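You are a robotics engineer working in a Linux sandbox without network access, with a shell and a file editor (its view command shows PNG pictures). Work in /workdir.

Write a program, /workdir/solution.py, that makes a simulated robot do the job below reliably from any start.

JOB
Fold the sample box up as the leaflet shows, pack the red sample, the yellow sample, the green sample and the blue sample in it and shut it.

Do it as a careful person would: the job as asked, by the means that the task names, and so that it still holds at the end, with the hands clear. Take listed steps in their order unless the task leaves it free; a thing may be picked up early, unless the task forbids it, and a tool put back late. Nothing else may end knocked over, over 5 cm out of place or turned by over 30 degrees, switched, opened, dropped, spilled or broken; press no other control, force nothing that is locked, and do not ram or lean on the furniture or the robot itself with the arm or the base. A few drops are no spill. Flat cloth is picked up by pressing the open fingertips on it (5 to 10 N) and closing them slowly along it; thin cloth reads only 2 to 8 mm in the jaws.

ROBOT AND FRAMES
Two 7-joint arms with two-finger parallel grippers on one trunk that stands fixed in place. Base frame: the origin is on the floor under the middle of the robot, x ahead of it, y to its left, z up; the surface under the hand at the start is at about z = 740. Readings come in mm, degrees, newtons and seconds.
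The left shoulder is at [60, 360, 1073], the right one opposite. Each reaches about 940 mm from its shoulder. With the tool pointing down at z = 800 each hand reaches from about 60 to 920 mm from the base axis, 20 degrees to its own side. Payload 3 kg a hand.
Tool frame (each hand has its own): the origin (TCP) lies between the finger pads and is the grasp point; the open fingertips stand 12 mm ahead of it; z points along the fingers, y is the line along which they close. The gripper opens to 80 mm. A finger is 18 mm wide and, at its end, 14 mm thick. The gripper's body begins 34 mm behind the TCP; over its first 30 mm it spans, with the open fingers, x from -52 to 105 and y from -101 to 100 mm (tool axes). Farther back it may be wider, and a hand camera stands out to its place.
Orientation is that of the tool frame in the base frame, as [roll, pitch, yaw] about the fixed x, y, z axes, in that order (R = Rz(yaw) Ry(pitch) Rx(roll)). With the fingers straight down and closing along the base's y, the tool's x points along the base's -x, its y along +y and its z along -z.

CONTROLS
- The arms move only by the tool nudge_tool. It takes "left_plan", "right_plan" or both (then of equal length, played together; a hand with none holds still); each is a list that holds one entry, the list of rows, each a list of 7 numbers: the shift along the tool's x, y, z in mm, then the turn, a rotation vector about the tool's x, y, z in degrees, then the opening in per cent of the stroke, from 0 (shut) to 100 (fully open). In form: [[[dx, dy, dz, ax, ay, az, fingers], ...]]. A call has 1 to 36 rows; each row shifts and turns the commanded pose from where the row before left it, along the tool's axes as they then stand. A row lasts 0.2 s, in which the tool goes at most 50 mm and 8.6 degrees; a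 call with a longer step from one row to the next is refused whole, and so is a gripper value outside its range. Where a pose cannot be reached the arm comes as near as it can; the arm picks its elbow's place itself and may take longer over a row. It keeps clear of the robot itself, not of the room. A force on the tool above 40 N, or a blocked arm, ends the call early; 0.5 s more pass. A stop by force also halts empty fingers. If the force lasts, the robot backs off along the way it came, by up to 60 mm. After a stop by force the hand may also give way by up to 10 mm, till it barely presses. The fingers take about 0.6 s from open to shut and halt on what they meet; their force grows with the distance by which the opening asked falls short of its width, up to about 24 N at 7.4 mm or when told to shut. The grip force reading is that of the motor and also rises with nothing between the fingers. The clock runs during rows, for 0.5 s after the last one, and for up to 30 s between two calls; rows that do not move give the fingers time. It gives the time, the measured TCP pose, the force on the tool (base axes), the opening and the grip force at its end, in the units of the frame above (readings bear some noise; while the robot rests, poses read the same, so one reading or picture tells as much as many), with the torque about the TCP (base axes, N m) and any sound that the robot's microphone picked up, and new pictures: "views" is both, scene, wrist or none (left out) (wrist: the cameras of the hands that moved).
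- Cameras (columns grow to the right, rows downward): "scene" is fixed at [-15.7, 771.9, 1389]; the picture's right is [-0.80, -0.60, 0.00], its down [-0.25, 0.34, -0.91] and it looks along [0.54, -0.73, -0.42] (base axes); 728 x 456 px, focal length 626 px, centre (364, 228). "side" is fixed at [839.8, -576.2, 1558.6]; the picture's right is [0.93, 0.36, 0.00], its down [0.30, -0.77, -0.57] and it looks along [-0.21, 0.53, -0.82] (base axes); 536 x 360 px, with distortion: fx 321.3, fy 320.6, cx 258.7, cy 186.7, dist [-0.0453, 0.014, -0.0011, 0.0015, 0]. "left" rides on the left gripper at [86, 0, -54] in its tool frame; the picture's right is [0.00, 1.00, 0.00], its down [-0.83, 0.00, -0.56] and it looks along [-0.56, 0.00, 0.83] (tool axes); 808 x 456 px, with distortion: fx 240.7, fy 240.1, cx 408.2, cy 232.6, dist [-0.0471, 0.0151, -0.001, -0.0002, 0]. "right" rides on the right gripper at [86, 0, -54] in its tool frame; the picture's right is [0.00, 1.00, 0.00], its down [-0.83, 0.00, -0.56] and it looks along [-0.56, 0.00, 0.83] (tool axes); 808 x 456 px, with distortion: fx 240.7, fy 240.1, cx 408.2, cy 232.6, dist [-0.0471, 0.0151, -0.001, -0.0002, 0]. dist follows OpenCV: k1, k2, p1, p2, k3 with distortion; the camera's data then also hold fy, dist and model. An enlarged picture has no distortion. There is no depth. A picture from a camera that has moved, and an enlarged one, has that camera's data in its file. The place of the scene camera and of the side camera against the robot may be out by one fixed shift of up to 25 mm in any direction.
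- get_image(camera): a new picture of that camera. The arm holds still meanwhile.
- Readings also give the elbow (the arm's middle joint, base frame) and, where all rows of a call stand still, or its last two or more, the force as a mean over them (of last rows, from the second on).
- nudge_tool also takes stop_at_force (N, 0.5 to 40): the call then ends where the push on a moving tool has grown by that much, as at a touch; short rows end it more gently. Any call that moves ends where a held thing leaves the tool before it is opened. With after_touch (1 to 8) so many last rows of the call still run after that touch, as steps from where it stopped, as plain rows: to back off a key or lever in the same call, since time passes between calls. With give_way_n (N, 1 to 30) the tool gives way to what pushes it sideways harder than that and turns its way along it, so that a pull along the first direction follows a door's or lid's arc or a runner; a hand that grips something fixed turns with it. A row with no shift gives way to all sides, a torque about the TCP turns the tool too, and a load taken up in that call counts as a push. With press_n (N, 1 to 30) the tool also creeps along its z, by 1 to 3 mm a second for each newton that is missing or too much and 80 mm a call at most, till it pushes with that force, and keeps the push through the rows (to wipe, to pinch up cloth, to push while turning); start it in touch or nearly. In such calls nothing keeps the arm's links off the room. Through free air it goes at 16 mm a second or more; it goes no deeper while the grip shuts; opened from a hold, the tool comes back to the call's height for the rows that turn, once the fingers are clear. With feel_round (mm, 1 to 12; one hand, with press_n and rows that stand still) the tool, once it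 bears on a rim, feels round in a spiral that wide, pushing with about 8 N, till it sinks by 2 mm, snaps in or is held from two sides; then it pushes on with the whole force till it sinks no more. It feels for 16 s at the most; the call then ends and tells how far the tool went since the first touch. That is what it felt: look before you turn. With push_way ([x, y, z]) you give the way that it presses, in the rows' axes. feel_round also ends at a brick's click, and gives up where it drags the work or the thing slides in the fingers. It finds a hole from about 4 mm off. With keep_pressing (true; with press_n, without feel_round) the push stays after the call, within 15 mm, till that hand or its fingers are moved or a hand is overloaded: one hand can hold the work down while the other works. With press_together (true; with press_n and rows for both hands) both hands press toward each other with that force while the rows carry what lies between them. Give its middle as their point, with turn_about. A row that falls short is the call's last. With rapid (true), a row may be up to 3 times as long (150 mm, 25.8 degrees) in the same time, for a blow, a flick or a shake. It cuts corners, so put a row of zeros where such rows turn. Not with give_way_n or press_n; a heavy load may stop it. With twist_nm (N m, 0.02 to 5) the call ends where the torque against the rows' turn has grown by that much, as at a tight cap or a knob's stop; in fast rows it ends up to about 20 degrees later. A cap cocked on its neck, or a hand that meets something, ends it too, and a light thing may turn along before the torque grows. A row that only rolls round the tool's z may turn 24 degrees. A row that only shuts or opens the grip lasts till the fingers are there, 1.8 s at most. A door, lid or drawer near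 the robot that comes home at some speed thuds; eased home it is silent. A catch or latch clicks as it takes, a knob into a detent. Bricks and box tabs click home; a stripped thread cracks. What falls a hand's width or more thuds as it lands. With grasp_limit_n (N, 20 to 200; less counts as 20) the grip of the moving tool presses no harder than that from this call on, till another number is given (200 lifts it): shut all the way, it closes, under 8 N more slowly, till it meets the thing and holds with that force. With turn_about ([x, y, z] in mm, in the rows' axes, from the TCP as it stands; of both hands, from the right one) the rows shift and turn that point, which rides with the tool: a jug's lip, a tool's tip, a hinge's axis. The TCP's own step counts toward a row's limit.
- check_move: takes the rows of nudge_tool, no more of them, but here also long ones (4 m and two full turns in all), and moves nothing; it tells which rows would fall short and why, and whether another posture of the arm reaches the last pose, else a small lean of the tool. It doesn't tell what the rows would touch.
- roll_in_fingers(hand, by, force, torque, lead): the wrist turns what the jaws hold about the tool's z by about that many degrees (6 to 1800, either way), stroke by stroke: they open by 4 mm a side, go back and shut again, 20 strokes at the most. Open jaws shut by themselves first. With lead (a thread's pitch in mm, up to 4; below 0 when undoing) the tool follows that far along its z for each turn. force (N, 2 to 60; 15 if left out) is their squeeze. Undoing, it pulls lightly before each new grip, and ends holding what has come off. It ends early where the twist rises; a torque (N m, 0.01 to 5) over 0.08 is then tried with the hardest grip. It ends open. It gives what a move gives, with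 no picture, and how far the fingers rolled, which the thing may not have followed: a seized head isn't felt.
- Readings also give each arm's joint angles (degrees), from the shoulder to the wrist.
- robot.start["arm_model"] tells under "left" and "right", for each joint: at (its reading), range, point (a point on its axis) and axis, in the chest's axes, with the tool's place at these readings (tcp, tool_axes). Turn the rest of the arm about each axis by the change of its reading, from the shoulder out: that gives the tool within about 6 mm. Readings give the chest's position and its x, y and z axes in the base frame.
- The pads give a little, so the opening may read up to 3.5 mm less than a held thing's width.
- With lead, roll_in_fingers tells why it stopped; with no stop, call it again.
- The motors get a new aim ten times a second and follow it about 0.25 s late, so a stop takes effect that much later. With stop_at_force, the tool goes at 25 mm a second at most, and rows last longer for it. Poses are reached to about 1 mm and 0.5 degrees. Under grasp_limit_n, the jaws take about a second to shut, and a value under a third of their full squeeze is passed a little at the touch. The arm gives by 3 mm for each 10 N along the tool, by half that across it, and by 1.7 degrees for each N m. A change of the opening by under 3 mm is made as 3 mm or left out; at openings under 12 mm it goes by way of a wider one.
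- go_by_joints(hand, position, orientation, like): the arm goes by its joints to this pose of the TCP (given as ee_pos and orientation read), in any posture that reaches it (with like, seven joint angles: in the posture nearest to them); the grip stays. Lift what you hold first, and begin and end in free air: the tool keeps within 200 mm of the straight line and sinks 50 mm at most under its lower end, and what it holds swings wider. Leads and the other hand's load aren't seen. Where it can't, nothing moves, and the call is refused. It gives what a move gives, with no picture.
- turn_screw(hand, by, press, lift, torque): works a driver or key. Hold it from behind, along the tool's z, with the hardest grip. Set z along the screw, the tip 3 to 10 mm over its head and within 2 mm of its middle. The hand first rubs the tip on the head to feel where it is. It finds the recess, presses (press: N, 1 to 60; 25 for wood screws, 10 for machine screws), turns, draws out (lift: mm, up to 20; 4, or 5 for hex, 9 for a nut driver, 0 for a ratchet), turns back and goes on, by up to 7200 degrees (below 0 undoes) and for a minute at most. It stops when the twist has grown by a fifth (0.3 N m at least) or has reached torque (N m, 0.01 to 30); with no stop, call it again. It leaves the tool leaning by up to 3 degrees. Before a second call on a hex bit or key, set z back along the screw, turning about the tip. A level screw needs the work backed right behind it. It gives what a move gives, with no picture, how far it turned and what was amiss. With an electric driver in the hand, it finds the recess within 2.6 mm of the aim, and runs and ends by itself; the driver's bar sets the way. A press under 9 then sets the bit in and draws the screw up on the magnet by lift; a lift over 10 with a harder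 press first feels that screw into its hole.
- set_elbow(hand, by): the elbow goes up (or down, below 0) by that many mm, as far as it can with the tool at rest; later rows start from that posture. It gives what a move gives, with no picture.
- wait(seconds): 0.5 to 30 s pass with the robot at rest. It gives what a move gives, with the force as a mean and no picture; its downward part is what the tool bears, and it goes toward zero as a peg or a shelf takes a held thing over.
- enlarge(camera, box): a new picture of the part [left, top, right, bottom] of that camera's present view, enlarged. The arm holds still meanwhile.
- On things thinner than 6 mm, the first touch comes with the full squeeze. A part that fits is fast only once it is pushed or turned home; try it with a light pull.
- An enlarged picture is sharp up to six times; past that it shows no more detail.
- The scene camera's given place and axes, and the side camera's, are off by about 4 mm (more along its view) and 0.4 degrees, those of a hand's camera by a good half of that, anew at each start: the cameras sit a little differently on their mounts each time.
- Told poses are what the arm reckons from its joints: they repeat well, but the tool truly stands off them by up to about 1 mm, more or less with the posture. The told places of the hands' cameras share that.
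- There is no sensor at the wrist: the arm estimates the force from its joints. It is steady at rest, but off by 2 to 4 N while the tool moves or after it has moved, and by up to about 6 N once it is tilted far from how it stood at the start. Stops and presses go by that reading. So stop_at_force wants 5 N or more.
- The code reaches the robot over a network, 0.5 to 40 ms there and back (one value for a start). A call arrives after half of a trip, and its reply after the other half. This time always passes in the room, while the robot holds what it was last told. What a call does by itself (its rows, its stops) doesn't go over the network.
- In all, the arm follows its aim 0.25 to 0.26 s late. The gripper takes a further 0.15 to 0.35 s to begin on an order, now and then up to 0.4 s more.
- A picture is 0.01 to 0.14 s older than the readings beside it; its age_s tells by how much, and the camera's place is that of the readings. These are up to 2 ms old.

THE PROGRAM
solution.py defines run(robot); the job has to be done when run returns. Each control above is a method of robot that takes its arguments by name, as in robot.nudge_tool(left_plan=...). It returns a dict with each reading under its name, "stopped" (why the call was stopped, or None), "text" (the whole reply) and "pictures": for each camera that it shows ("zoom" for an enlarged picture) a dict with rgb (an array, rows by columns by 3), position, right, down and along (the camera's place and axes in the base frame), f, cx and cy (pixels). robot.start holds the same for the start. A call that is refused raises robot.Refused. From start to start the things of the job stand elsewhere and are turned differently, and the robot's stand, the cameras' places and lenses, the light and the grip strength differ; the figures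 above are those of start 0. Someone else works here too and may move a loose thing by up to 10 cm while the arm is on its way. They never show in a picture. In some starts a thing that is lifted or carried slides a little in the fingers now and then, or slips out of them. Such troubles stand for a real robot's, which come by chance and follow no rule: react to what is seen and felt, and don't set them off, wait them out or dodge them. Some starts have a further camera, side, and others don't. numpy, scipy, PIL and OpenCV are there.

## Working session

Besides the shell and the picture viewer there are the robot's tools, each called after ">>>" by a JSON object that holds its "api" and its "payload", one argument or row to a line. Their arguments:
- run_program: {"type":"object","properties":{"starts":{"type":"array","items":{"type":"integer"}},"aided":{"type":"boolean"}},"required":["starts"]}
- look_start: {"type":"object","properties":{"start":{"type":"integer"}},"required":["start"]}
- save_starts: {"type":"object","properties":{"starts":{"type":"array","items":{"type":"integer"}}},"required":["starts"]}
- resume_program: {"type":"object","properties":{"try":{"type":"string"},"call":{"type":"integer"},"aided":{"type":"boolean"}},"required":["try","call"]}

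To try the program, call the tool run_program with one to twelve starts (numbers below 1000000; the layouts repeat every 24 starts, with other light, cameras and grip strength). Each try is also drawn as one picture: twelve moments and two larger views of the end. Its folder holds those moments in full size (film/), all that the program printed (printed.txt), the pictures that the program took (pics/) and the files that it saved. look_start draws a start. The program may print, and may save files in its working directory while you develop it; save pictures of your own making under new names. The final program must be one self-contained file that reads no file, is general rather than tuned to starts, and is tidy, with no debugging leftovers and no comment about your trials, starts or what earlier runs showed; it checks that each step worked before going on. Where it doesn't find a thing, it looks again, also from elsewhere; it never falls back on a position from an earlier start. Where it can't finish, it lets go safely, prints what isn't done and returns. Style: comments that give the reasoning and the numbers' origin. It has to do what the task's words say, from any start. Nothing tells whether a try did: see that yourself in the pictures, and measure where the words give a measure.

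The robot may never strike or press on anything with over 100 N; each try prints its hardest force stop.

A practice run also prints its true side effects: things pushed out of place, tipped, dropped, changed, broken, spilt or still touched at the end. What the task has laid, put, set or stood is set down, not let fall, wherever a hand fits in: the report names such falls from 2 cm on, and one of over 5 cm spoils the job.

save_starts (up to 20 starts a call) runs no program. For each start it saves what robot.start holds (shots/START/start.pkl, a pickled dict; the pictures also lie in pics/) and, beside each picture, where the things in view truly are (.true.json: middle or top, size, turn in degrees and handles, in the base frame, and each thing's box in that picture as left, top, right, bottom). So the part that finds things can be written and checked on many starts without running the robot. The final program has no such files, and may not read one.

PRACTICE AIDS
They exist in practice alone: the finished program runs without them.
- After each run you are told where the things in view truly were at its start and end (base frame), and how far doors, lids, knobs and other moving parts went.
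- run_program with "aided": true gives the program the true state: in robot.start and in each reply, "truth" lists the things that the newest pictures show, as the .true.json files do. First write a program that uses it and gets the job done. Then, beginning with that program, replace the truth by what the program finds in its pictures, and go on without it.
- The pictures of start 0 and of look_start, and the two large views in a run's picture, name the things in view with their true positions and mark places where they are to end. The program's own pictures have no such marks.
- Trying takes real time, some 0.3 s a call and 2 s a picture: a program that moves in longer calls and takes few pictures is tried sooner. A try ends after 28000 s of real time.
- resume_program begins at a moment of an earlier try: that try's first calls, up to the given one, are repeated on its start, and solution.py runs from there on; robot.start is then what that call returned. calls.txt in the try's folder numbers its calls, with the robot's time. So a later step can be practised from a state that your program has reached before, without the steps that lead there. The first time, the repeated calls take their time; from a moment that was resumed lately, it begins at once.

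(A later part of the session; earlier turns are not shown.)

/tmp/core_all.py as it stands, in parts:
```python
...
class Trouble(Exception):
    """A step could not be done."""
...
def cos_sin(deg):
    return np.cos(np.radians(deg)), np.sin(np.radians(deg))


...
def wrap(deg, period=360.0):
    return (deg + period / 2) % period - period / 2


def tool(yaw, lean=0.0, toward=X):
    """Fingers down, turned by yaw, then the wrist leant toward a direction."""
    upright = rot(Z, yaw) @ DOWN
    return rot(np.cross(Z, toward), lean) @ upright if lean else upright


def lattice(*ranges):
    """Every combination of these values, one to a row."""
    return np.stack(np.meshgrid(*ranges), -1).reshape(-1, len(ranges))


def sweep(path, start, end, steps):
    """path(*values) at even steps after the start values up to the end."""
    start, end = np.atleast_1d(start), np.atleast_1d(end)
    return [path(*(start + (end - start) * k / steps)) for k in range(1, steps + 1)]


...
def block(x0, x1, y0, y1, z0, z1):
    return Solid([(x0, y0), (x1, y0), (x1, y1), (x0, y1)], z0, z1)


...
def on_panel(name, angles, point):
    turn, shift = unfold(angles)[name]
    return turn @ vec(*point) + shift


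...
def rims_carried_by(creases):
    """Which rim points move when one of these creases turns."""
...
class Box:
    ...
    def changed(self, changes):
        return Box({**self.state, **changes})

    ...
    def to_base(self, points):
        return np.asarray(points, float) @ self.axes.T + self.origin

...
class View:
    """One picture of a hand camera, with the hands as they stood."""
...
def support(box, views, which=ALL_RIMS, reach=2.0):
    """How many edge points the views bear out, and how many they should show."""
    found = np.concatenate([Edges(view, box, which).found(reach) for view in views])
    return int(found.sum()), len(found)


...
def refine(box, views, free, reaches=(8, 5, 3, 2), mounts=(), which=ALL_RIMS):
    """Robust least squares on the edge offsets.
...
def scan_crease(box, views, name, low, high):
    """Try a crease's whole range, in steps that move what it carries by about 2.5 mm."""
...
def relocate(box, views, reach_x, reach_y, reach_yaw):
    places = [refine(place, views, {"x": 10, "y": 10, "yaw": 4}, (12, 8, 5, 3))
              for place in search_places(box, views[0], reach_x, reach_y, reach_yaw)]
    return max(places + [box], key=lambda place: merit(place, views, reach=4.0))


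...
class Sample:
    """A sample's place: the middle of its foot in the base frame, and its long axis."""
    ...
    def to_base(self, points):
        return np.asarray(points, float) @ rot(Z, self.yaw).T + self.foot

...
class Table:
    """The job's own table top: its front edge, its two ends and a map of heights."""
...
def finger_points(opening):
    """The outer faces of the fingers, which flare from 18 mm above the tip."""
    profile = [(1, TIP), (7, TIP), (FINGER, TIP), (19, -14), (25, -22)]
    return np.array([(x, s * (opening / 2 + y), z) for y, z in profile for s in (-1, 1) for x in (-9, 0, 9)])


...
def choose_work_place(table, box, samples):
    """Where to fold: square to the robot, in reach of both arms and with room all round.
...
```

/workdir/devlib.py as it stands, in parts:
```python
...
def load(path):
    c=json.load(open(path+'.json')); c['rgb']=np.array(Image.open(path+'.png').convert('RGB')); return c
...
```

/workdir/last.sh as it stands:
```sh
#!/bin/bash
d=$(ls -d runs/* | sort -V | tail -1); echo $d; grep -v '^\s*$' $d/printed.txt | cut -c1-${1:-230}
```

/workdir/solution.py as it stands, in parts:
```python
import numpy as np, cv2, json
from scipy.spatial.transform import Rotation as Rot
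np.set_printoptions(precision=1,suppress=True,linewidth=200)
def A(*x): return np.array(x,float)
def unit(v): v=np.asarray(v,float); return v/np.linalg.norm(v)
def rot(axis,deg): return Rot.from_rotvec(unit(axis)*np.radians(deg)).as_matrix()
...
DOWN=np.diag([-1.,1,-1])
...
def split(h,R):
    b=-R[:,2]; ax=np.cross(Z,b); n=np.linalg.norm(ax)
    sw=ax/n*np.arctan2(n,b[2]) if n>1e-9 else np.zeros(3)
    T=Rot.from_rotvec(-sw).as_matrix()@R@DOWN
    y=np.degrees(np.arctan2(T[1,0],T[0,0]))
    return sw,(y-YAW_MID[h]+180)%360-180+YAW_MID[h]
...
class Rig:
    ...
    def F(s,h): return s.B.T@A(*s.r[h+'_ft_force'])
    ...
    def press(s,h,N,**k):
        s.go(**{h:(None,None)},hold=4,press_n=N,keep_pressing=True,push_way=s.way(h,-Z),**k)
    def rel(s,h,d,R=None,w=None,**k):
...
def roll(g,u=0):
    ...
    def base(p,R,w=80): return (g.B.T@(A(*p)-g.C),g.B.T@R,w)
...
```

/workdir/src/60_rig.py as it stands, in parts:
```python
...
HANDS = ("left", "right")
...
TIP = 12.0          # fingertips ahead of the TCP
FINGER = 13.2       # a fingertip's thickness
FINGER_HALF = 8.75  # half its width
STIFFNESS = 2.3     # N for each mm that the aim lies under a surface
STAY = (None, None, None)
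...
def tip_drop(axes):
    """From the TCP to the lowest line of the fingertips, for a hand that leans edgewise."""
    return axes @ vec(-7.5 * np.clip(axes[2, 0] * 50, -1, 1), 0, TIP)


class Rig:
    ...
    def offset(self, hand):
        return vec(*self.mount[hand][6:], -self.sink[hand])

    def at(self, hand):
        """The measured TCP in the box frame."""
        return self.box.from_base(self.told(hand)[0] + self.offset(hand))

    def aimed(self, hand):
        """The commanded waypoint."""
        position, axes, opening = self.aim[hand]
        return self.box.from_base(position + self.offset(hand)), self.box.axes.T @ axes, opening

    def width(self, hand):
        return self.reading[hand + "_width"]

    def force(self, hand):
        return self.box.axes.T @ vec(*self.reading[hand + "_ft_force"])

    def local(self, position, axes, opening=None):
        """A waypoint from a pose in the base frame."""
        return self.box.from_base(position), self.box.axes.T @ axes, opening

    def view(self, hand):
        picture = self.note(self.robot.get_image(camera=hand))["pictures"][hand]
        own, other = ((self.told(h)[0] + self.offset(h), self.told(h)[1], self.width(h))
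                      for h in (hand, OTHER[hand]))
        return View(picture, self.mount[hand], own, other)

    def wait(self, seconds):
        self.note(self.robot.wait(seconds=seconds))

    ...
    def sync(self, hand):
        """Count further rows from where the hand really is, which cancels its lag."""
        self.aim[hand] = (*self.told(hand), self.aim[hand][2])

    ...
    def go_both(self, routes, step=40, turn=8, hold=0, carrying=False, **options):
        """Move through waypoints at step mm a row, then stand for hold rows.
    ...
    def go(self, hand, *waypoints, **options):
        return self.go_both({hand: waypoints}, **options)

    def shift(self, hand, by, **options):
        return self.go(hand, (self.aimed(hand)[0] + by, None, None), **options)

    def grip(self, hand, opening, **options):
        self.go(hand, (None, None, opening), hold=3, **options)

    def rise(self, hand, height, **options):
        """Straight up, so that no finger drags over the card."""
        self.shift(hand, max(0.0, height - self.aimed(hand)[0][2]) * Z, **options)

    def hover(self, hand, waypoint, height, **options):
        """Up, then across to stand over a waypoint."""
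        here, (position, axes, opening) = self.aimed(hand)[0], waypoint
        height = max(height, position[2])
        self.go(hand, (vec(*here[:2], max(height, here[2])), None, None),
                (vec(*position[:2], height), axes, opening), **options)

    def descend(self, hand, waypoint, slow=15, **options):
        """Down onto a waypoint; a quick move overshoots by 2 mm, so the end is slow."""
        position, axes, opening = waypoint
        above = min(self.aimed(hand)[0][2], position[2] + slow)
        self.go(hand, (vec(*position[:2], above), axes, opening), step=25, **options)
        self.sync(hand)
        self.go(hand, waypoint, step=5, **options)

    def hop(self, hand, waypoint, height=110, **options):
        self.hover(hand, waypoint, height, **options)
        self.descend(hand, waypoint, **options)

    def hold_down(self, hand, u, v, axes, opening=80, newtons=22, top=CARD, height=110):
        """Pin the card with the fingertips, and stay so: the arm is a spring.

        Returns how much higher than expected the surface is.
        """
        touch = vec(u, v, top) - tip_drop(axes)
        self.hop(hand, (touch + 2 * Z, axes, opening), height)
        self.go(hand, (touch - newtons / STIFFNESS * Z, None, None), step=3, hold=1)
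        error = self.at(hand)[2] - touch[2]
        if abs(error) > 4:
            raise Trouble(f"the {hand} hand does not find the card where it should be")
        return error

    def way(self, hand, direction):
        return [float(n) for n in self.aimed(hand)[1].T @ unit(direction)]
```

```bash
cd /workdir; cat > src/70_look.py <<'E'
# ---------------------------------------------------------------------------
# Looking
# ---------------------------------------------------------------------------

PLACE = {"x": 4, "y": 4, "yaw": 2}


def borne_out(box, views, which=ALL_RIMS):
    """A right fit finds about nine edge points in ten, a wrong one under half."""
    found, expected = support(box, views, which)
    return expected >= 25 and found > 0.6 * expected


def fit_box(box, views, scans):
    """The box as these views show it, or None. scans maps doubtful creases to their ranges."""
    sure = ALL_RIMS[~rims_carried_by(scans)]
    for search in (False, True):
        if search:
            box = relocate(box, views, 120, 120, 40)
        box = refine(box, views, PLACE, which=sure)
        fit = box
        for name, (low, high) in scans.items():
            fit = scan_crease(fit, views, name, low, high)
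        creases = {name: 3 for name in fit.state if name in PANELS}
        fit = refine(fit, views, {**PLACE, **creases}, (4, 3, 2))
        if borne_out(fit, views):
            return fit
    return None


def glance(rig, hands, scans=None):
    """Bring the box up to date from where the hands are. Returns how far it moved, or None."""
    box = fit_box(rig.box, [rig.view(hand) for hand in hands], scans or {})
    if box is None:
        return None
    marks = [(0, -150, 0), (0, 150, 0)]
    moved = np.linalg.norm(box.to_base(marks) - rig.box.to_base(marks), axis=1).max()
    rig.box = box
    return moved


def stand_clear(rig, hand):
    """Up and to the hand's own side, over nothing that stands tall."""
    side = 1 if hand == "left" else -1
    rig.rise(hand, 150)
    place = vec(520, rig.box["y"] + 30 + side * 300, rig.box["z"] + 260)
    rig.hover(hand, rig.local(place, DOWN), 0)


def inspect(rig, scans=None, height=190):
    """Look the whole box over with the right hand's camera, from more sides if need be."""
    stand_clear(rig, "left")
    views = []
    for yaw in (0, 90, 180, 45):
        rig.hover("right", (vec(-20, -50, height), tool(yaw), 80), height, hold=1)
        views.insert(0, rig.view("right"))
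        box = fit_box(rig.box, views[:2], scans or {}) if len(views) > 1 else None
        if box:
            rig.box = box
            return
    raise Trouble("the box is not to be seen")


def come_over(rig, hand, waypoint, height=110):
    """Stand over a waypoint and look once more, since the box may have been moved meanwhile."""
    for _ in range(3):
        rig.hover(hand, waypoint, height, hold=1)
        moved = glance(rig, [hand])
        if moved is None or moved < 5:
            return


def hold_down(rig, hand, u, v, axes, opening=80, newtons=22, top=CARD, height=110):
    """Pin the card with the fingertips, and stay so: the arm is a spring."""
    touch = vec(u, v, top) - tip_drop(axes)
    come_over(rig, hand, (touch, axes, opening), height)
    rig.descend(hand, (touch + 2 * Z, axes, opening))
    rig.go(hand, (touch - newtons / STIFFNESS * Z, None, None), step=3, hold=1)
    if abs(rig.at(hand)[2] - touch[2]) > 4:
        raise Trouble(f"the {hand} hand does not find the card where it should be")


def feel_height(rig, hand, u, v, axes):
    """How much higher than reckoned the flat card lies, by a touch."""
    come_over(rig, hand, (vec(u, v, 40), axes, 80), 90)
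    rig.go(hand, (vec(u, v, 40), None, None), step=25)
    if not rig.go(hand, (vec(u, v, -10), None, None), step=3, stop_at_force=7):
        raise Trouble("no table under the box")
    rig.shift(hand, -4 * Z, step=2, hold=1)
    error = rig.at(hand)[2] - TIP - CARD
    rig.rise(hand, 90)
    return error


def calibrate(rig, hand, position, yaws):
    """Views of the flat blank with the wrist turned, which part the camera's errors from its place."""
    views = []
    for yaw in yaws:
        rig.hover(hand, (position, tool(yaw), 80), position[2], hold=1)
        views.append(rig.view(hand))
    return views


def fit_camera(rig, hand, views):
    """Fit a hand's camera and the blank together; None if they do not agree in every view."""
    box = refine(rig.box, views, {"x": 10, "y": 10, "yaw": 3}, (12, 8, 5, 3, 2), [rig.mount[hand]])
    if all(borne_out(box, [view]) for view in views):
        return box
    rig.mount[hand][:] = 0
    return None


def find_blank(rig):
    """Find the flat blank, which lies in front of the right arm with its lid to the right."""
    for x, y in ((560, -300), (560, -150), (620, -420)):
        rig.go_both({"left": [rig.local(vec(560, y + 450, 1050), DOWN, 80)],
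                     "right": [rig.local(vec(x, y, 1050), DOWN, 80)]}, hold=1)
        views = [rig.view("right"), rig.view("left")]
        guess = Box({"x": x + 120, "y": y + 150, "z": rig.box["z"], "yaw": 0})
        box = relocate(guess, views[:1], 150, 280, 45)
        found, expected = support(box, views[:1], reach=5.0)
        if found > 0.6 * expected > 60:
            rig.box = box
            return views
    raise Trouble("the flat box is not to be seen")


def survey(rig):
    """Find the blank, the table's height and both cameras' errors. Returns the views from above."""
    rig.box = Box({"z": 740.0})  # the height given for the table, until it has been touched
    for _ in range(3):
        overview = find_blank(rig)
        stand_clear(rig, "left")
        views = calibrate(rig, "right", vec(-20, -50, 180), (0, 180, 90))
        box = fit_camera(rig, "right", views)
        if box is None:
            continue
        rig.box = box
        rig.box = box.changed({"z": box["z"] + feel_height(rig, "right", 0, 0, tool(90))})
        rig.box = fit_camera(rig, "right", views) or rig.box
        stand_clear(rig, "right")
        box = fit_camera(rig, "left", calibrate(rig, "left", vec(-70, 150, 180), (0, -180, -90)))
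        if box is not None and np.linalg.norm(rig.box.origin - box.origin) < 7:
            rig.mount["left"][6:] += (rig.box.origin - box.origin)[:2]
            return overview
    raise Trouble("the cameras' pictures of the flat box do not agree")
E
cat > src/75_fold.py <<'E'
# ---------------------------------------------------------------------------
# Folding the tray: sides, ears, front wall
#
# A crease springs back: held for 8 s it keeps about 0.59 of the angle it was bent to,
# so each one is bent well past where it is to stand. One hand pins the card meanwhile.
# ---------------------------------------------------------------------------

SET_TIME = 8.0


def let_go(rig):
    """Lift both hands straight off the card, opening any that pinches it."""
    for hand in HANDS:
        rig.sync(hand)
        if rig.aim[hand][2] < rig.width(hand) - 2:
            rig.grip(hand, min(80, rig.width(hand) + 30))
    for hand in sorted(HANDS, key=lambda hand: -rig.at(hand)[2]):
        rig.rise(hand, max(150, rig.at(hand)[2] + 20), step=15)


def insist(rig, what, step, done, tries=3):
    """Repeat a step until what is seen after it is as it should be."""
    for _ in range(tries):
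        if done():
            return
        try:
            step()
        except Trouble as trouble:
            print(f"{what}: {trouble}")
            let_go(rig)
    if not done():
        raise Trouble(what)


def slide_blank(rig, work):
    """Drag the blank to the work place under the fingertips, which grip better than the table.

    One hand shifts it; turning takes two, set wide apart. Either creeps by a fifth.
    """
    for _ in range(6):
        gap = work.origin - rig.box.origin
        turn = wrap(work["yaw"] - rig.box["yaw"])
        if np.linalg.norm(gap) < 6 and abs(turn) < 1.5:
            return
        if np.linalg.norm(gap) > 25 or abs(turn) < 1.5:
            stand_clear(rig, "left")
            hold_down(rig, "right", 0, 0, tool(90), newtons=12)
            rig.shift("right", 1.15 * (work.origin - rig.box.origin) @ rig.box.axes, step=8)
            hands, changes = ["right"], {"x": work["x"], "y": work["y"]}
        else:
            hold_down(rig, "right", 0, -140, tool(90), newtons=12)
            hold_down(rig, "left", 0, 140, tool(-90), newtons=12)
            gap = (work.origin - rig.box.origin) @ rig.box.axes
            turn = wrap(work["yaw"] - rig.box["yaw"])

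            def route(hand):
                position, axes, _ = rig.aimed(hand)
                return sweep(lambda f: (rot(Z, f * turn) @ position + f * gap, rot(Z, f * turn) @ axes, None),
                             0, 1.1, 4)

            rig.go_both({hand: route(hand) for hand in HANDS}, step=6, turn=3)
            hands, changes = HANDS, {key: work[key] for key in PLACE}
        rig.go_both({hand: [(rig.aimed(hand)[0] + 100 * Z, None, None)] for hand in hands}, step=20)
        rig.box = rig.box.changed(changes)
        inspect(rig)
    raise Trouble("the blank does not come to the work place")


def buckle_up(rig, hand, toward, radius):
    """Raise a flat panel by its cut edge, against which a fingertip stands on the table.

    No finger gets under card that lies flat, but pressed edge-on with 12 N the card
    sticks to the finger and follows it round an arc about the crease.
    """
    press = {"press_n": 12, "push_way": rig.way(hand, toward), "keep_pressing": True}
    rig.go(hand, STAY, hold=6, **press)
    start = rig.aimed(hand)[0]

    def arc(angle):
        c, s = cos_sin(angle)
        return start + radius * ((1 - c) * toward + s * Z), None, None

    rig.go(hand, *sweep(arc, 0, 63, 21), hold=10, **press)


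def raise_side(rig, s):
    name = ("side", s)
    axes = tool(90, 12, -Y)  # leaning away from the other arm

    def pusher(out, z):
        """The finger's outer face so far beyond the crease, its tip so high."""
        return vec(s * (HALF_U + out + FINGER), -55, z + 0.2) - tip_drop(axes), axes, 0

    def against(angle):
        """The fingertip's edge on the side's outer face, 33 mm from the crease."""
        c, n = cos_sin(angle)
        return pusher(33 * c + CARD / 2 * n, CARD / 2 + 33 * n - CARD / 2 * c)

    rig.hover("right", pusher(56, 0), 110)
    hold_down(rig, "left", -s * 20, 50, tool(-90, 8, Y))
    glance(rig, ["right"])
    if rig.box[name] < 20:
        rig.descend("right", pusher(50, 0))
        buckle_up(rig, "right", -s * X, SIDE)
        rig.go("right", pusher(35, 55), pusher(58, 40), pusher(58, 15), step=10)
        rig.sync("right")
    else:
        rig.descend("right", pusher(58, 15))
    rig.go("right", *(pusher(*p) for p in ((56, 4), (38, 4), (30, 14), (20, 24), (10, 30))),
           *sweep(against, 70, 130, 6), step=5)
    rig.go("right", *sweep(against, 130, 160, 5), step=4)
    rig.wait(SET_TIME)
    rig.go("right", *sweep(against, 160, 80, 8), pusher(25, 36), pusher(25, 80), step=10)
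    rig.rise("left", 110, step=20)
    # Bent this far, the side drags its ears over the flat walls, which splays them.
    rig.box = rig.box.changed({name: 86, ("ear", s, 1): -13, ("ear", s, -1): -13})
    inspect(rig, {name: (-2, 110)})


def turn_ear(rig, s, t):
    """Sweep an ear round with the edge of one pad of the open hand."""
    name = ("ear", s, t)
    hinge, sense = vec(s * HALF_U, t * EAR_V, 19), s * t
    # At the front the camera is turned away from the other hand.
    axes = tool(-30 * sense + 180 * (s > 0 and t > 0))
    pad = np.sign(rot(Z, sense * 60) @ (s * X) @ axes[:, 1])
    corners = lattice([-FINGER_HALF, FINGER_HALF], [pad * 40, pad * (40 + FINGER)], [0]) @ axes.T

    def against(angle, gap=0.0):
        turn = rot(Z, sense * angle)
        along, outward = turn @ (t * Y), turn @ (s * X)
        return hinge + 38 * along + (CARD / 2 + gap) * outward - corners[np.argmin(corners @ outward)], axes, 80

    start = min(rig.box[name], 60) - 15
    rig.hover("right", against(start, 4), 110)
    if t < 0:
        hold_down(rig, "left", 0, 145, tool(-90))
    else:
        hold_down(rig, "left", -s * 50, 150, tool(-90, 12, Y), opening=40)
    glance(rig, ["right"])
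    rig.descend("right", against(start, 4), slow=20)
    # A long hold would let the side sag, which the ear's crease pulls on.
    rig.go("right", *sweep(against, start, 150, 18), step=10)
    rig.wait(1)
    rig.go("right", *sweep(against, 150, 60, 6), step=15)
    rig.rise("right", 110)
    rig.rise("left", 110, step=20)
    rig.box = rig.box.changed({name: 81})
    inspect(rig, {name: (-40, 130)})


def inner_wall_end(front, roll):
    """The (v, z) of the inner wall's outer face at its end; its upper crease takes 3/4 of the roll."""
    angles = {"front": front, "top": 0.75 * roll, "inner": 0.25 * roll}
    return on_panel("inner", angles, (0, HALF_V + WALL + WALL_TOP + INNER, -CARD / 2))[1:]


def outer_finger(v, z, opening):
    """The left hand with the outer face of its finger on the box's side at v, its tip z high."""
    return vec(0, v + FINGER + opening / 2, z + TIP), tool(0), opening


def lift_inner_wall(rig):
    rig.hover("left", outer_finger(172, 0, 0), 110)
    hold_down(rig, "right", 0, -150, tool(90))
    glance(rig, ["left"])
    rig.descend("left", outer_finger(172, 0, 0))
    buckle_up(rig, "left", -Y, 47)
    here = rig.aimed("left")[0]
    rig.go("left", (here + vec(0, 5, 15), None, None), (here + vec(0, 60, 15), None, None), step=10)
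    rig.sync("left")
    rig.rise("right", 110, step=20)
    rig.box = rig.box.changed({"top": 21})
    inspect(rig, {"top": (-4, 70)})


def raise_front(rig):
    """Push the front wall up by the inner wall's end, along a path on which that does not slip."""
    def against(front, roll, opening):
        v, z = inner_wall_end(front, roll)
        return outer_finger(v, max(2, z - 12), opening)

    rig.hover("left", outer_finger(174, 4, 0), 110)
    hold_down(rig, "right", 0, -48, tool(90, 8, -Y))
    glance(rig, ["left"])
    rig.descend("left", outer_finger(174, 4, 0))
    # Opening the hand moves its palm away from the wall's end and from the other hand.
    path = ((0, 28, 0), (11, 32, 0), (22, 38, 14), (32, 45, 26), (45, 50, 38), (60, 55, 38), (72, 55, 38))
    rig.go("left", *(against(*p) for p in path), step=5)
    rig.wait(5)
    rig.go("left", against(60, 50, 38), outer_finger(150, 80, 38), step=10)
    rig.rise("right", 110, step=20)
    rig.box = rig.box.changed({"front": 39, "top": 23, "inner": 1})
    inspect(rig, {"front": (-2, 80)})


def roll_inner_wall(rig):
    """Roll the inner wall over the ears and squeeze it till its tabs stand over their slots."""
    def fork(inner, outer, z):
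        """The pads at these v, the TCP so high."""
        return vec(0, (inner + outer) / 2, z), None, outer - inner

    rig.hover("left", outer_finger(150, 72, 38), 120)
    hold_down(rig, "right", 0, -125, tool(90))
    glance(rig, ["left"])
    rig.descend("left", outer_finger(150, 72, 38))
    # Pressing down rather than in keeps the front wall near 80 degrees and bends the
    # upper crease. Further in, the wall would push the ears into the inner wall's way.
    path = ((110, 72), (92, 76), (75, 76), (62, 72), (54, 66), (50, 60), (48, 54), (47, 48))
    rig.go("left", *(outer_finger(v, z, 38) for v, z in path), step=5)
    # The outer finger now backs the front wall while the other bends the second crease,
    # then takes a new, low hold and draws the tabs along the base.
    path = ((59, 88, 56), (56, 84, 52), (54, 80, 47), (54, 77, 41), (56, 75, 35),
            (44, 76, 32), (34, 76, 28), (34, 76, 22), (38, 75, 19), (44, 74, 18),
            (50, 74, 17), (56, 73.5, 17), (62, 73.5, 17), (68, 73.5, 17))
    for p in path:
        rig.go("left", fork(*p), step=3, hold=3)
    rig.grip("left", 0)
    # With the grip eased to 9 N the palm presses the wall's top down past the fingers.
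    rig.shift("left", -5 * Z, step=3, hold=5)
    rig.go("left", (None, None, 6), hold=8)
    rig.shift("left", -9 * Z, step=3, hold=6)
    rig.go("left", (rig.aimed("left")[0] + 12 * Z, None, 50), hold=3)
    rig.rise("left", 110, step=20)
    rig.rise("right", 110, step=20)
    rig.box = rig.box.changed({"front": 89.5, "top": 79, "inner": 100, **dict.fromkeys(SIDES, 90),
                               ("ear", 1, 1): 90, ("ear", -1, 1): 90})
    inspect(rig, {"front": (20, 95)})


def press_tabs_home(rig):
    """Press on the wall's top with 20 N; each tab clicks."""
    come_over(rig, "left", (vec(0, 68, 63), tool(0), 0), 110)
    rig.descend("left", (vec(0, 68, 63), tool(0), 0))
    rig.go("left", (vec(0, 68, 48), None, None), step=2, hold=3)
    rig.rise("left", 110, step=20)
    rig.box = rig.box.changed({"top": 87, "inner": 92})


def fold_tray(rig):
    for s in (1, -1):
        insist(rig, "raising a side", lambda: raise_side(rig, s), lambda: rig.box["side", s] > 78)
    for name in EARS:
        insist(rig, "turning an ear in", lambda: turn_ear(rig, *name[1:]), lambda: rig.box[name] > 68)
    insist(rig, "lifting the inner wall", lambda: lift_inner_wall(rig), lambda: rig.box["top"] > 12)
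    insist(rig, "raising the front wall", lambda: raise_front(rig), lambda: rig.box["front"] > 25)
    insist(rig, "rolling the inner wall in", lambda: roll_inner_wall(rig), lambda: rig.box["front"] > 84)
    insist(rig, "locking the front wall", lambda: press_tabs_home(rig), lambda: rig.clicks > 0)
E
python3 - <<'E'
import re
s=open('/workdir/src/60_rig.py').read()
i=s.index('    def hop(self'); j=s.index('    def way(self')
s=s[:i]+s[j:]
open('/workdir/src/60_rig.py','w').write(s)
E
cat > dev.py <<'E'

# ======================= development wrapper (not part of the program) =======================
import pickle, base64, traceback, time, zlib
np.set_printoptions(precision=1, suppress=True, linewidth=220)
SHORT={('side',-1):'NS',('side',1):'FS',('ear',-1,1):'NFE',('ear',1,1):'FFE',('ear',-1,-1):'NBE',('ear',1,-1):'FBE','front':'FW','top':'WT','inner':'IW','back':'BW','lid':'LID','flap':'FL',('wing',-1):'NW',('wing',1):'FWG'}
TRUE={'right side':'NS','left side':'FS','right front ear':'NFE','left front ear':'FFE','right back ear':'NBE','left back ear':'FBE','front wall':'FW','wall top':'WT','inner wall':'IW','back wall':'BW','lid':'LID','lid flap':'FL','right lid wing':'NW','left lid wing':'FWG'}
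class Dev:
    n=0; T={}; rig=None; looks=[]; gap=(99,); trace=False; points={}; t0=time.time(); fmax=(0,)
class Spy:
    def __init__(s,robot): s.r=robot; s.start=robot.start; s.Refused=robot.Refused; s.see(robot.start)
    def see(s,r):
        for t in r.get('truth') or []: Dev.T[t['name'].replace('sample box ','')]=dict(t,n=Dev.n)
    def __getattr__(s,name):
        def call(**k):
            if Dev.trace and name=='nudge_tool': k['views']='wrist'
            r=getattr(s.r,name)(**k)
            if name!='check_move': Dev.n+=1
            s.see(r)
            if name=='nudge_tool':
                ex=[l for l in r['text'].split('\n') if not l.startswith(('t:','left_','right_','chest','stops so','left joints','right joints','truth','picture')) and l.strip()]
                if ex and not ('stop_at_force' in k and len(ex)==1): print(f'  #{Dev.n} TXT',[e[:170] for e in ex])
                if Dev.trace:
                    g=Dev.rig; g.reading=r; f=lambda v:','.join(f'{x:.0f}' for x in v)
                    print(f'  #{Dev.n}',*[f"{h[0]}({f(g.at(h))}) F({f(g.force(h))}) w{g.width(h):.0f}" for h in HANDS if h+'_plan' in k],true_line(Dev.trace))
            return r
        return call
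def true_line(only=None):
    if 'sample box' not in Dev.T: return ''
    b=Dev.T['sample box']
    return ' '.join(f"{v}{Dev.T[k]['now']:.0f}" for k,v in TRUE.items() if k in Dev.T and Dev.T[k]['n']==Dev.n and abs(Dev.T[k]['now'])>.5 and (only is True or not only or v in only))+f" |{b['centre'][0]:.0f},{b['centre'][1]:.0f},{b['centre'][2]-741:.0f} y{wrap(b['yaw']-180):.0f} t{b['tilt']}"
def true_state():
    if 'sample box' not in Dev.T: return None
    b=Dev.T['sample box']; inv={v:k for k,v in SHORT.items()}
    return {'x':b['centre'][0],'y':b['centre'][1],'z':740.,'yaw':wrap(b['yaw']-180),**{inv[v]:Dev.T[k]['now'] for k,v in TRUE.items() if k in Dev.T}}
def pack_view(v):
    d={k:x for k,x in v.__dict__.items() if k not in('colour','pale','hands','rgb')}; d['mount']=v.mount.copy()
    d['png']=cv2.imencode('.png',v.rgb)[1]; d['handposes']=v.handposes; return d
_View_init=View.__init__
def _vi(s,picture,mount,own,other): _View_init(s,picture,mount,own,other); s.handposes=(own,other); s.n=Dev.n
View.__init__=_vi
_fit_box=fit_box
def fit_box(box,views,scans):
    t=time.time(); r=_fit_box(box,views,scans); T=true_state()
    Dev.looks.append(dict(n=Dev.n,prior=box.state,views=[pack_view(v) for v in views],scans=scans,fit=r and r.state,truth=T))
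    e=r or box; sup=support(e,views)
    line=f"#{Dev.n} look{len(views)} {'ok' if r else 'NONE'} {sup[0]}/{sup[1]} {time.time()-t:.0f}s "
    if T:
        line+=f"d({e['x']-T['x']:.1f},{e['y']-T['y']:.1f},{e['yaw']-T['yaw']:.1f}) "+' '.join(f"{SHORT[k]}{e[k]:.0f}/{T[k]:.0f}" for k in SHORT if k in T and (k in scans or abs(e[k]-T[k])>3))
    else: line+=f"({e['x']:.1f},{e['y']:.1f},{e['yaw']:.1f}) "+' '.join(f"{SHORT[k]}{e[k]:.0f}" for k in SHORT if k in scans or abs(e[k]-box[k])>3)
    if len(views)>1 or not r or VERBOSE or np.linalg.norm(e.origin-box.origin)>4: print(line)
    return r
_BODY=[block(-22,22,-100,100,-100,-34),block(-32,32,-102,102,-100,-55),block(-52,-28,-17,17,-80,-46),block(74,112,-15,15,-80,-47),block(-48,48,-48,48,-260,-100)]
def hand_gap(a,b):
    pts=np.vstack([HAND_POINTS,finger_points(a[2])])@a[1].T+a[0]; q=(pts-b[0])@b[1]
    S=_BODY+[block(-9,9,s*b[2]/2,s*(b[2]/2+15),-34,12) for s in(-1,1)]
    return min((q@x.normals.T-x.offsets).max(1).min() for x in S)
_paths=Rig.paths
def _p(s,routes,step,turn):
    P=_paths(s,routes,step,turn); n=len(next(iter(P.values())))
    for i in range(n):
        a,b=[(q[0]+s.offset(h),q[1],q[2]) for h in HANDS for q in [P[h][i] if h in P else s.aim[h]]]
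        if np.linalg.norm(a[0]-b[0])<330:
            g=min(hand_gap(a,b),hand_gap(b,a))
            if g<Dev.gap[0]: Dev.gap=(g,Dev.n+1)
    return P
Rig.paths=_p
def stage(name):
    f=globals()[name]
    def w(*a,**k):
        job=Dev.job; tag=name+str([x for x in a[1:] if isinstance(x,(int,str,tuple))] or '')
        Dev.points[Dev.n]=(tag,job_state(job)); Dev.gap=(99,); n0=Dev.n; old=Dev.trace
        if name in TRACE: Dev.trace=TRACE[name]
        print(f'>> #{Dev.n} {tag} t={job.rig.reading["t"]:.0f} real={time.time()-Dev.t0:.0f}')
        try: return f(*a,**k)
        finally:
            Dev.trace=old
            if Dev.gap[0]<12: print('   hand gap',round(Dev.gap[0]),'at',Dev.gap[1])
    globals()[name]=w
def job_state(job):
    g=job.rig; d=dict(box=g.box.state,mount=g.mount,sink=g.sink,aim=g.aim,clicks=g.clicks)
    for k,v in job.__dict__.items():
        if k=='table' and v is not None: d[k]={a:b for a,b in v.__dict__.items() if a in('level','edge','right_end','left_end','heights')}
        elif k=='samples': d[k]={a:b and (b.foot,b.yaw) for a,b in v.items()}
        elif k=='work' and v is not None: d[k]=v.state
        elif k!='rig': d[k]=v
    return zlib.compress(pickle.dumps(d))
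def load_state(job,blob):
    d=pickle.loads(zlib.decompress(base64.b64decode(blob))); g=job.rig
    g.box=Box(d.pop('box')); g.mount=d.pop('mount'); g.sink=d.pop('sink'); g.aim=d.pop('aim'); g.clicks=d.pop('clicks')
    for k,v in d.items():
        if k=='table' and v is not None: job.table=Table.__new__(Table); job.table.__dict__.update(v)
        elif k=='samples': job.samples={a:b and Sample(*b) for a,b in v.items()}
        elif k=='work' and v is not None: job.work=Box(v)
        else: setattr(job,k,v)
for _n in STAGES:
    if _n in globals(): stage(_n)
_Job_init=Job.__init__
def _ji(s,robot):
    _Job_init(s,robot); Dev.job=s; Dev.rig=s.rig
    if RESUME: load_state(s,RESUME[1]); Dev.n=RESUME[0]
Job.__init__=_ji
_run=run
def run(robot):
    Dev.n=0; Dev.T={}; Dev.looks=[]; Dev.points={}; Dev.t0=time.time(); Dev.extra={}
    try: (globals().get('experiment') or _run)(Spy(robot))
    except Exception: print(traceback.format_exc()[-900:])
    finally:
        print('END',Dev.n,true_line(),f'real={time.time()-Dev.t0:.0f}')
        pickle.dump(dict(looks=Dev.looks,points=Dev.points,extra=Dev.extra,T=Dev.T),open('data.pkl','wb'))
        print('\n'*4000)
E
cat > build.py <<'E'
#!/usr/bin/env python3
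"""build.py [final] [--resume RUN CALL] [--exp FILE] [--trace name=A,B ...] [-v]"""
import sys,glob,pickle,base64,py_compile
a=sys.argv[1:]
src='\n\n'.join(open(f).read().rstrip('\n')+'\n' for f in sorted(glob.glob('/workdir/src/*.py')))
src=src.replace('import Rotation\n\n\n#','import Rotation\n\n#')
if 'final' not in a:
    res=None; tr={}; ex=''
    if '--resume' in a:
        i=a.index('--resume'); P=pickle.load(open(glob.glob(f'/workdir/runs/{a[i+1]}*/data.pkl')[0],'rb'))['points']; n=int(a[i+2])
        res=(n,base64.b64encode(P[n][1]).decode()); print('resume at',n,P[n][0])
    if '--exp' in a: ex=open(a[a.index('--exp')+1]).read()
    for x in a:
        if '=' in x: k,v=x.split('='); tr[k]=v.split(',') if v else True
    st='survey slide_blank raise_side turn_ear lift_inner_wall raise_front roll_inner_wall press_tabs_home raise_back bend_in_air crease_on_table carry shut_lid'.split()
    src+=f'\nRESUME={res!r}\nTRACE={tr!r}\nVERBOSE={"-v" in a}\nSTAGES={st!r}\n'+open('/workdir/dev.py').read()+ex
open('/workdir/solution.py','w').write(src); py_compile.compile('/workdir/solution.py',doraise=True); print(len(src.splitlines()),'lines')
E
chmod +x build.py
cat > src/90_run.py <<'E'
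class Job:
    def __init__(self, robot):
        self.rig = Rig(robot)
        self.table = self.work = None
        self.samples = {}


def run(robot):
    job = Job(robot)
E
cat > /tmp/e1.py <<'E'
def experiment(robot):
    job=Job(robot); rig=job.rig
    views=survey(rig); print(rig.box.state,rig.mount,true_line())
    Dev.extra['overview']=[pack_view(v) for v in views]
    job.table=Table(views,rig.box); print(job.table.edge,job.table.right_end,job.table.left_end)
    job.work=choose_work_place(job.table,rig.box,[]); print(job.work.state)
    slide_blank(rig,job.work)
    e=feel_height(rig,'left',0,95,tool(-90)); rig.sink['left']+=e; print('sink',e)
    fold_tray(rig)
E
./build.py --exp /tmp/e1.py -v
```

```text
1644 lines
```

>>> {"api": "run_program", "payload": {
  "starts": [0],
  "aided": true
}}

```text
start 0: the program ran to its end; ended at 295 s after 159 calls; force stops 0; side effects: sample box inner is still touched; picture: runs/063_start0/film.png
truly, at the start (base frame, mm): sample box middle [660.0, -165.0, 741.0], turned 176.0 degrees; red sample middle [561.0, 61.0, 755.0], turned 115.0 degrees; sample box inside top [660.0, -167.0, 743.0], turned 176.0 degrees; yellow sample middle [805.0, 85.0, 755.0], turned 39.0 degrees; green sample middle [733.0, 71.0, 755.0], turned -105.0 degrees; blue sample middle [659.0, 139.0, 755.0], turned -146.0 degrees; sample box back wall middle [653.0, -260.0, 741.0], turned to -0.0 degrees (shut 90.0, open 0.0); sample box right back ear middle [540.0, -251.0, 741.0], turned to 0.0 degrees (shut 90.0, open 0.0); sample box lid middle [647.0, -348.0, 741.0], turned to 0.0 degrees (shut 90.0, open 0.0); sample box right lid wing middle [543.0, -344.0, 741.0], turned to 0.0 degrees (shut 90.0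, open 0.0); sample box right side middle [546.0, -158.0, 741.0], turned to 0.0 degrees (shut 90.0, open 0.0); sample box left back ear middle [767.0, -267.0, 741.0], turned to 0.0 degrees (shut 90.0, open 0.0); sample box lid flap middle [641.0, -433.0, 741.0], turned to 0.0 degrees (shut 90.0, open 0.0); sample box left lid wing middle [751.0, -358.0, 741.0], turned to 0.0 degrees (shut 90.0, open 0.0); sample box left side middle [774.0, -173.0, 741.0], turned to 0.0 degrees (shut 90.0, open 0.0); sample box front wall middle [667.0, -71.0, 741.0], turned to -0.0 degrees (shut 90.0, open 0.0)
truly, at the end (base frame, mm): sample box middle [606.0, -172.0, 742.0], turned -180.0 degrees; red sample middle [561.0, 61.0, 755.0], turned 115.0 degrees; sample box inside top [606.0, -174.0, 743.0], turned -180.0 degrees; yellow sample middle [805.0, 85.0, 755.0], turned 39.0 degrees; green sample middle [733.0, 71.0, 755.0], turned -105.0 degrees; blue sample middle [659.0, 139.0, 755.0], turned -146.0 degrees; sample box inner wall middle [606.0, -26.0, 741.0], turned to 0.1 degrees (shut 90.0, open 0.0); sample box right front ear middle [538.0, -100.0, 769.0], turned to 80.8 degrees (shut 90.0, open 0.0); sample box wall top middle [606.0, -52.0, 741.0], turned to -0.1 degrees (shut 90.0, open 0.0); sample box left front ear middle [704.0, -75.0, 763.0], turned to -7.6 degrees (shut 90.0, open 0.0); sample box front wall middle [606.0, -78.0, 742.0], turned to 0.0 degrees (shut 90.0, open 0.0); sample box right side middle [511.0, -172.0, 764.0], turned to 79.8 degrees (shut 90.0, open 0.0); sample box right back ear middle [536.0, -244.0, 768.0], turned to 82.0 degrees (shut 90.0, open 0.0); sample box left side middle [701.0, -172.0, 764.0], turned to 82.2 degrees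 (shut 90.0, open 0.0); sample box back wall middle [607.0, -266.0, 742.0], turned to -0.1 degrees (shut 90.0, open 0.0); sample box left back ear middle [676.0, -244.0, 767.0], turned to 80.3 degrees (shut 90.0, open 0.0)
truly, parts that move: sample box back wall turns from 90 (shut) to 0 (open) degrees: -0 at the start, -0.1 to -0 on the way, -0.1 at the end; sample box right back ear turns from 90 (shut) to 0 (open) degrees: 0 at the start, -11.9 to 151 on the way, 82 at the end; sample box lid turns from 90 (shut) to 0 (open) degrees: 0 at the start, 0 to 0.1 on the way, 0.1 at the end; sample box right lid wing turns from 90 (shut) to 0 (open) degrees: 0 at the start, 0 to 0 on the way, 0 at the end; sample box right side turns from 90 (shut) to 0 (open) degrees: 0 at the start, -1.1 to 140.1 on the way, 79.8 at the end; sample box left back ear turns from 90 (shut) to 0 (open) degrees: 0 at the start, -20.4 to 147.7 on the way, 80.3 at the end; sample box lid flap turns from 90 (shut) to 0 (open) degrees: 0 at the start, 0 to 0 on the way, 0 at the end; sample box left lid wing turns from 90 (shut) to 0 (open) degrees: 0 at the start, 0 to 0 on the way, 0 at the end
```

```bash
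cd /workdir; ./last.sh 260
```

```text
runs/063_start0
>> #0 survey t=0 real=0
#13 look1 ok 187/187 0s d(-1.4,-0.2,-0.1) 
{'x': np.float64(658.6822978286002), 'y': np.float64(-164.8168955591908), 'z': np.float64(740.2), 'yaw': np.float64(-4.136264203647956)} {'left': array([ 2.5, -0.1, -3.9,  0. ,  0.1,  0. , -2. ,  0.7]), 'right': array([-0.7,  0.9,  3.7, -0.2,  0.2,  0.1,  0. ,
504.0 -580.0 132.0
{'x': np.float64(595.0), 'y': np.float64(-170.0), 'z': np.float64(740.2), 'yaw': 0.0}
>> #25 slide_blank t=41 real=44
#29 look1 ok 207/207 0s d(-1.3,0.6,-0.2) 
#40 look2 ok 690/690 0s d(-1.3,0.1,-0.1) 
#44 look1 ok 207/207 0s d(-0.9,0.2,-0.2) 
#55 look2 ok 690/690 0s d(-1.4,0.9,0.0) 
#57 look1 ok 148/148 0s d(-1.1,0.6,0.0) 
sink -0.10000000000002274
>> #61 raise_side[1] t=96 real=101
#64 look1 ok 288/288 0s d(-0.7,-0.1,0.0) 
#68 look1 ok 136/136 0s d(-0.6,0.9,-0.1) 
  #80 TXT ['left hand out of reach, approached as far as the arm can: row 1 (row 1: the arm would meet the other arm; short by 15.0 mm and 0.0 degrees)']
raising a side: the left hand cannot reach its place
>> #82 raise_side[-1] t=143 real=171
#85 look1 ok 241/243 0s d(-1.1,0.2,-0.5) FBE-13/-8
#89 look1 ok 123/123 0s d(-2.4,-0.3,-0.5) FBE-13/-8
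#105 look2 ok 538/573 1s d(-1.6,0.5,0.1) NS82/83 NFE-13/-1 NBE-13/-1
>> #105 turn_ear[-1, -1] t=198 real=249
#108 look1 ok 92/125 0s d(-1.6,0.1,0.2) NFE-13/-1 NBE-13/-1
#112 look1 ok 236/295 0s d(-1.0,0.8,-0.2) NFE-12/-1 NBE-13/-1
#125 look2 ok 566/582 1s d(-1.2,0.8,0.2) NFE-11/-1 NBE83/82
   hand gap -9 at 115
>> #125 turn_ear[1, -1] t=235 real=299
#128 look1 ok 94/114 0s d(-0.5,0.0,0.3) NFE-8/-1
#132 look1 ok 153/164 0s d(-1.1,1.5,0.1) NFE-8/-1
#145 look2 ok 549/570 1s d(-1.8,1.1,0.3) NFE-7/-1 FBE80/80
   hand gap -9 at 135
>> #145 turn_ear[-1, 1] t=270 real=348
#148 look1 ok 176/180 0s d(-1.5,1.2,0.2) 
#152 look1 ok 227/238 0s d(-0.8,0.4,-0.0) 
  #158 TXT ['right hand out of reach, approached as far as the arm can: row 3 (row 3: the arm would meet the other arm; short by 30.0 mm and 0.0 degrees)']
   hand gap -13 at 155
turning an ear in: the right hand cannot reach its place
  #159 TXT ['right hand out of reach, approached as far as the arm can: row 1 (row 1: the arm would meet the other arm; short by 13.0 mm and 0.0 degrees)']
nsist
    let_go(rig)
    ~~~~~~^^^^^
  File "solution.py", line 1279, in let_go
    rig.rise(hand, max(150, rig.at(hand)[2] + 20), step=15)
    ~~~~~~~~^^^^^^^^^^^^^^^^^^^^^^^^^^^^^^^^^^^^^^^^^^^^^^^
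  File "solution.py", line 887, in rise
    self.shift(hand, max(0.0, height - self.aimed(hand)[0][2]) * Z, **options)
    ~~~~~~~~~~^^^^^^^^^^^^^^^^^^^^^^^^^^^^^^^^^^^^^^^^^^^^^^^^^^^^^^^^^^^^^^^^
  File "solution.py", line 880, in shift
    return self.go(hand, (self.aimed(hand)[0] + by, None, None), **options)
           ~~~~~~~^^^^^^^^^^^^^^^^^^^^^^^^^^^^^^^^^^^^^^^^^^^^^^^^^^^^^^^^^
  File "solution.py", line 877, in go
    return self.go_both({hand: waypoints}, **options)
           ~~~~~~~~~~~~^^^^^^^^^^^^^^^^^^^^^^^^^^^^^^
  File "solution.py", line 859, in go_both
    raise Trouble(f"the {hand} hand cannot reach its place")
<run_path>.Trouble: the right hand cannot reach its place
END 159 NS80 FS82 NFE81 FFE-8 NBE82 FBE80 |606,-172,1 y0 t0 real=385
```

View /workdir/runs/063_start0/film.png

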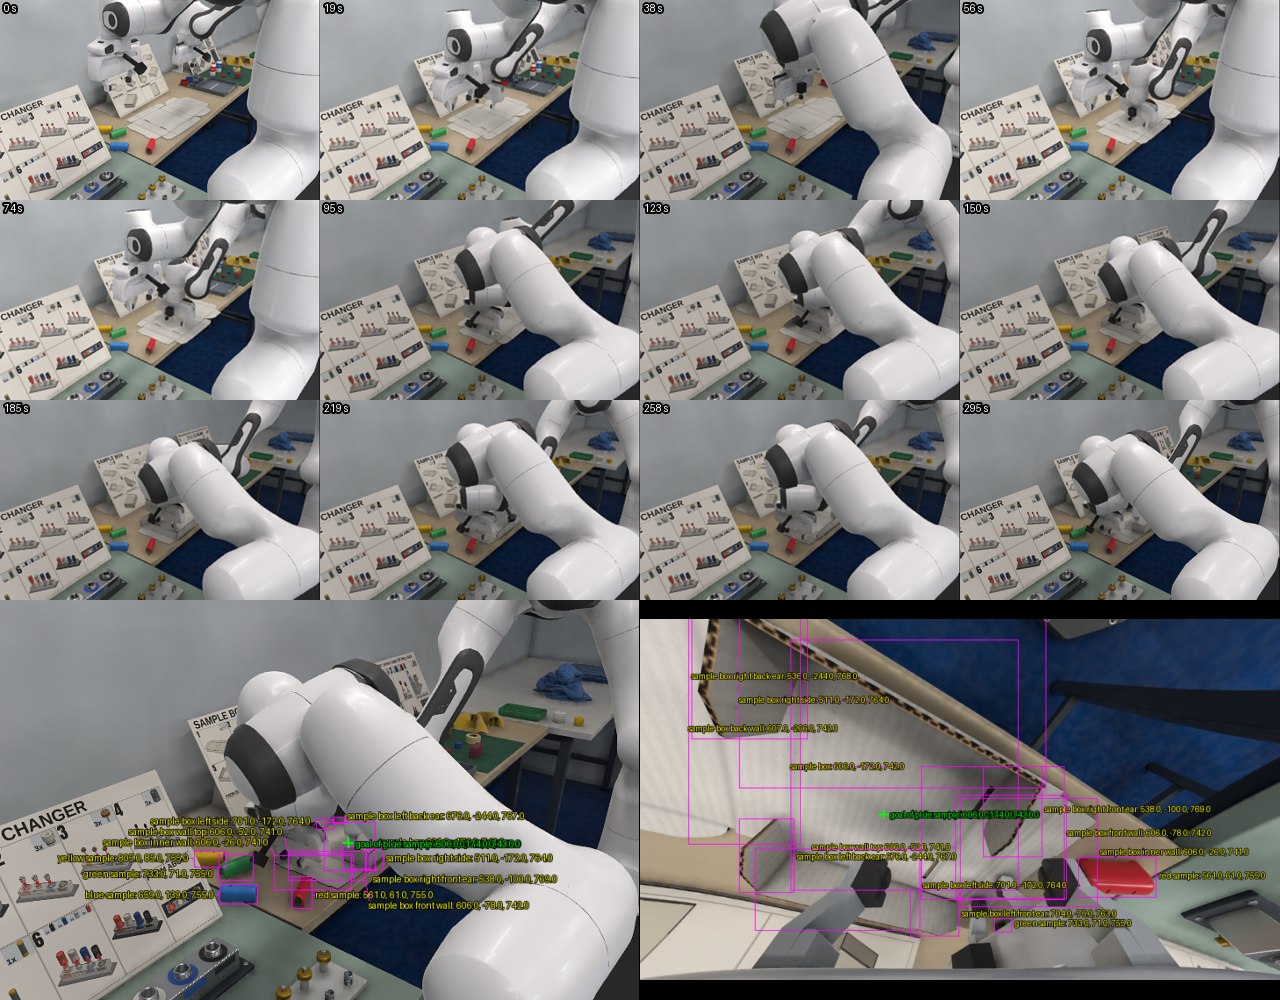

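```bash
cd /workdir; sed -n '76,82p;153,160p' runs/063_start0/calls.txt | cut -c1-250; ls runs/063_start0/film; python3 - <<'E'
import pickle,numpy as np
r=pickle.load(open('/workdir/shots/0/start.pkl','rb'))
import pprint; pprint.pprint(r['arm_model'],width=200,compact=True)
E
```

```text
76 133.6 s wait
77 137.1 s nudge_tool
78 138.9 s nudge_tool
79 139.6 s nudge_tool
80 140.3 s nudge_tool
81 141.3 s nudge_tool
82 142.6 s nudge_tool
153 283.2 s nudge_tool
154 284.5 s nudge_tool
155 289.2 s nudge_tool
156 290.8 s wait
157 292.9 s nudge_tool
158 294.0 s nudge_tool
159 294.8 s nudge_tool
00_0s.png
01_19s.png
02_38s.png
03_56s.png
04_74s.png
05_95s.png
06_123s.png
07_150s.png
08_185s.png
09_219s.png
10_258s.png
11_295s.png
{'left': {'at': [12.57, -0.98, 4.6, 120.8, 0.09, 60.17, 17.14],
          'axis': [[0.0, 0.0, -1.0], [0.2176, 0.976, 0.0], [0.0167, -0.0037, -0.9999], [0.2952, 0.9554, 0.0014], [-0.8291, 0.2554, 0.4974], [0.2944, 0.9557, 0.0], [-0.0001, 0.0, 1.0]],
          'point': [[60.0, 360.0, 0.0], [60.0, 360.0, 0.0], [54.7, 361.2, 316.0], [133.5, 336.8, 317.4], [491.1, 226.5, 197.9], [491.1, 226.5, 197.9], [575.2, 200.6, 91.0]],
          'range': [[-164.0, 164.0], [-99.0, 99.0], [-164.0, 164.0], [6.0, 174.0], [-164.0, 164.0], [-33.0, 179.0], [-209.0, 119.0]],
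          'slides': [False, False, False, False, False, False, False],
          'tcp': [575.2, 200.6, -9.0],
          'tool_axes': [[-1.0, -0.0002, 0.0], [-0.0002, 1.0, 0.0], [0.0001, 0.0, -1.0]]},
 'right': {'at': [5.12, 6.37, 4.87, 123.45, -0.7, 50.21, 10.42],
           'axis': [[0.0, 0.0, 1.0], [-0.0893, 0.996, 0.0], [0.1105, 0.0099, 0.9938], [-0.173, 0.9849, 0.0094], [0.7558, 0.1389, -0.64], [-0.1807, 0.9835, 0.0], [0.0, 0.0, -1.0]],
           'point': [[60.0, -360.0, 0.0], [60.0, -360.0, 0.0], [94.9, -356.9, 314.1], [175.7, -342.6, 304.9], [518.0, -280.7, 122.6], [518.0, -280.7, 122.6], [604.5, -264.8, 15.6]],
           'range': [[-164.0, 164.0], [-99.0, 99.0], [-164.0, 164.0], [6.0, 174.0], [-164.0, 164.0], [-33.0, 179.0], [-209.0, 119.0]],
           'slides': [False, False, False, False, False, False, False],
           'tcp': [604.5, -264.8, -84.4],
           'tool_axes': [[-1.0, 0.0001, 0.0], [0.0001, 1.0, 0.0], [0.0, 0.0, -1.0]]}}
```

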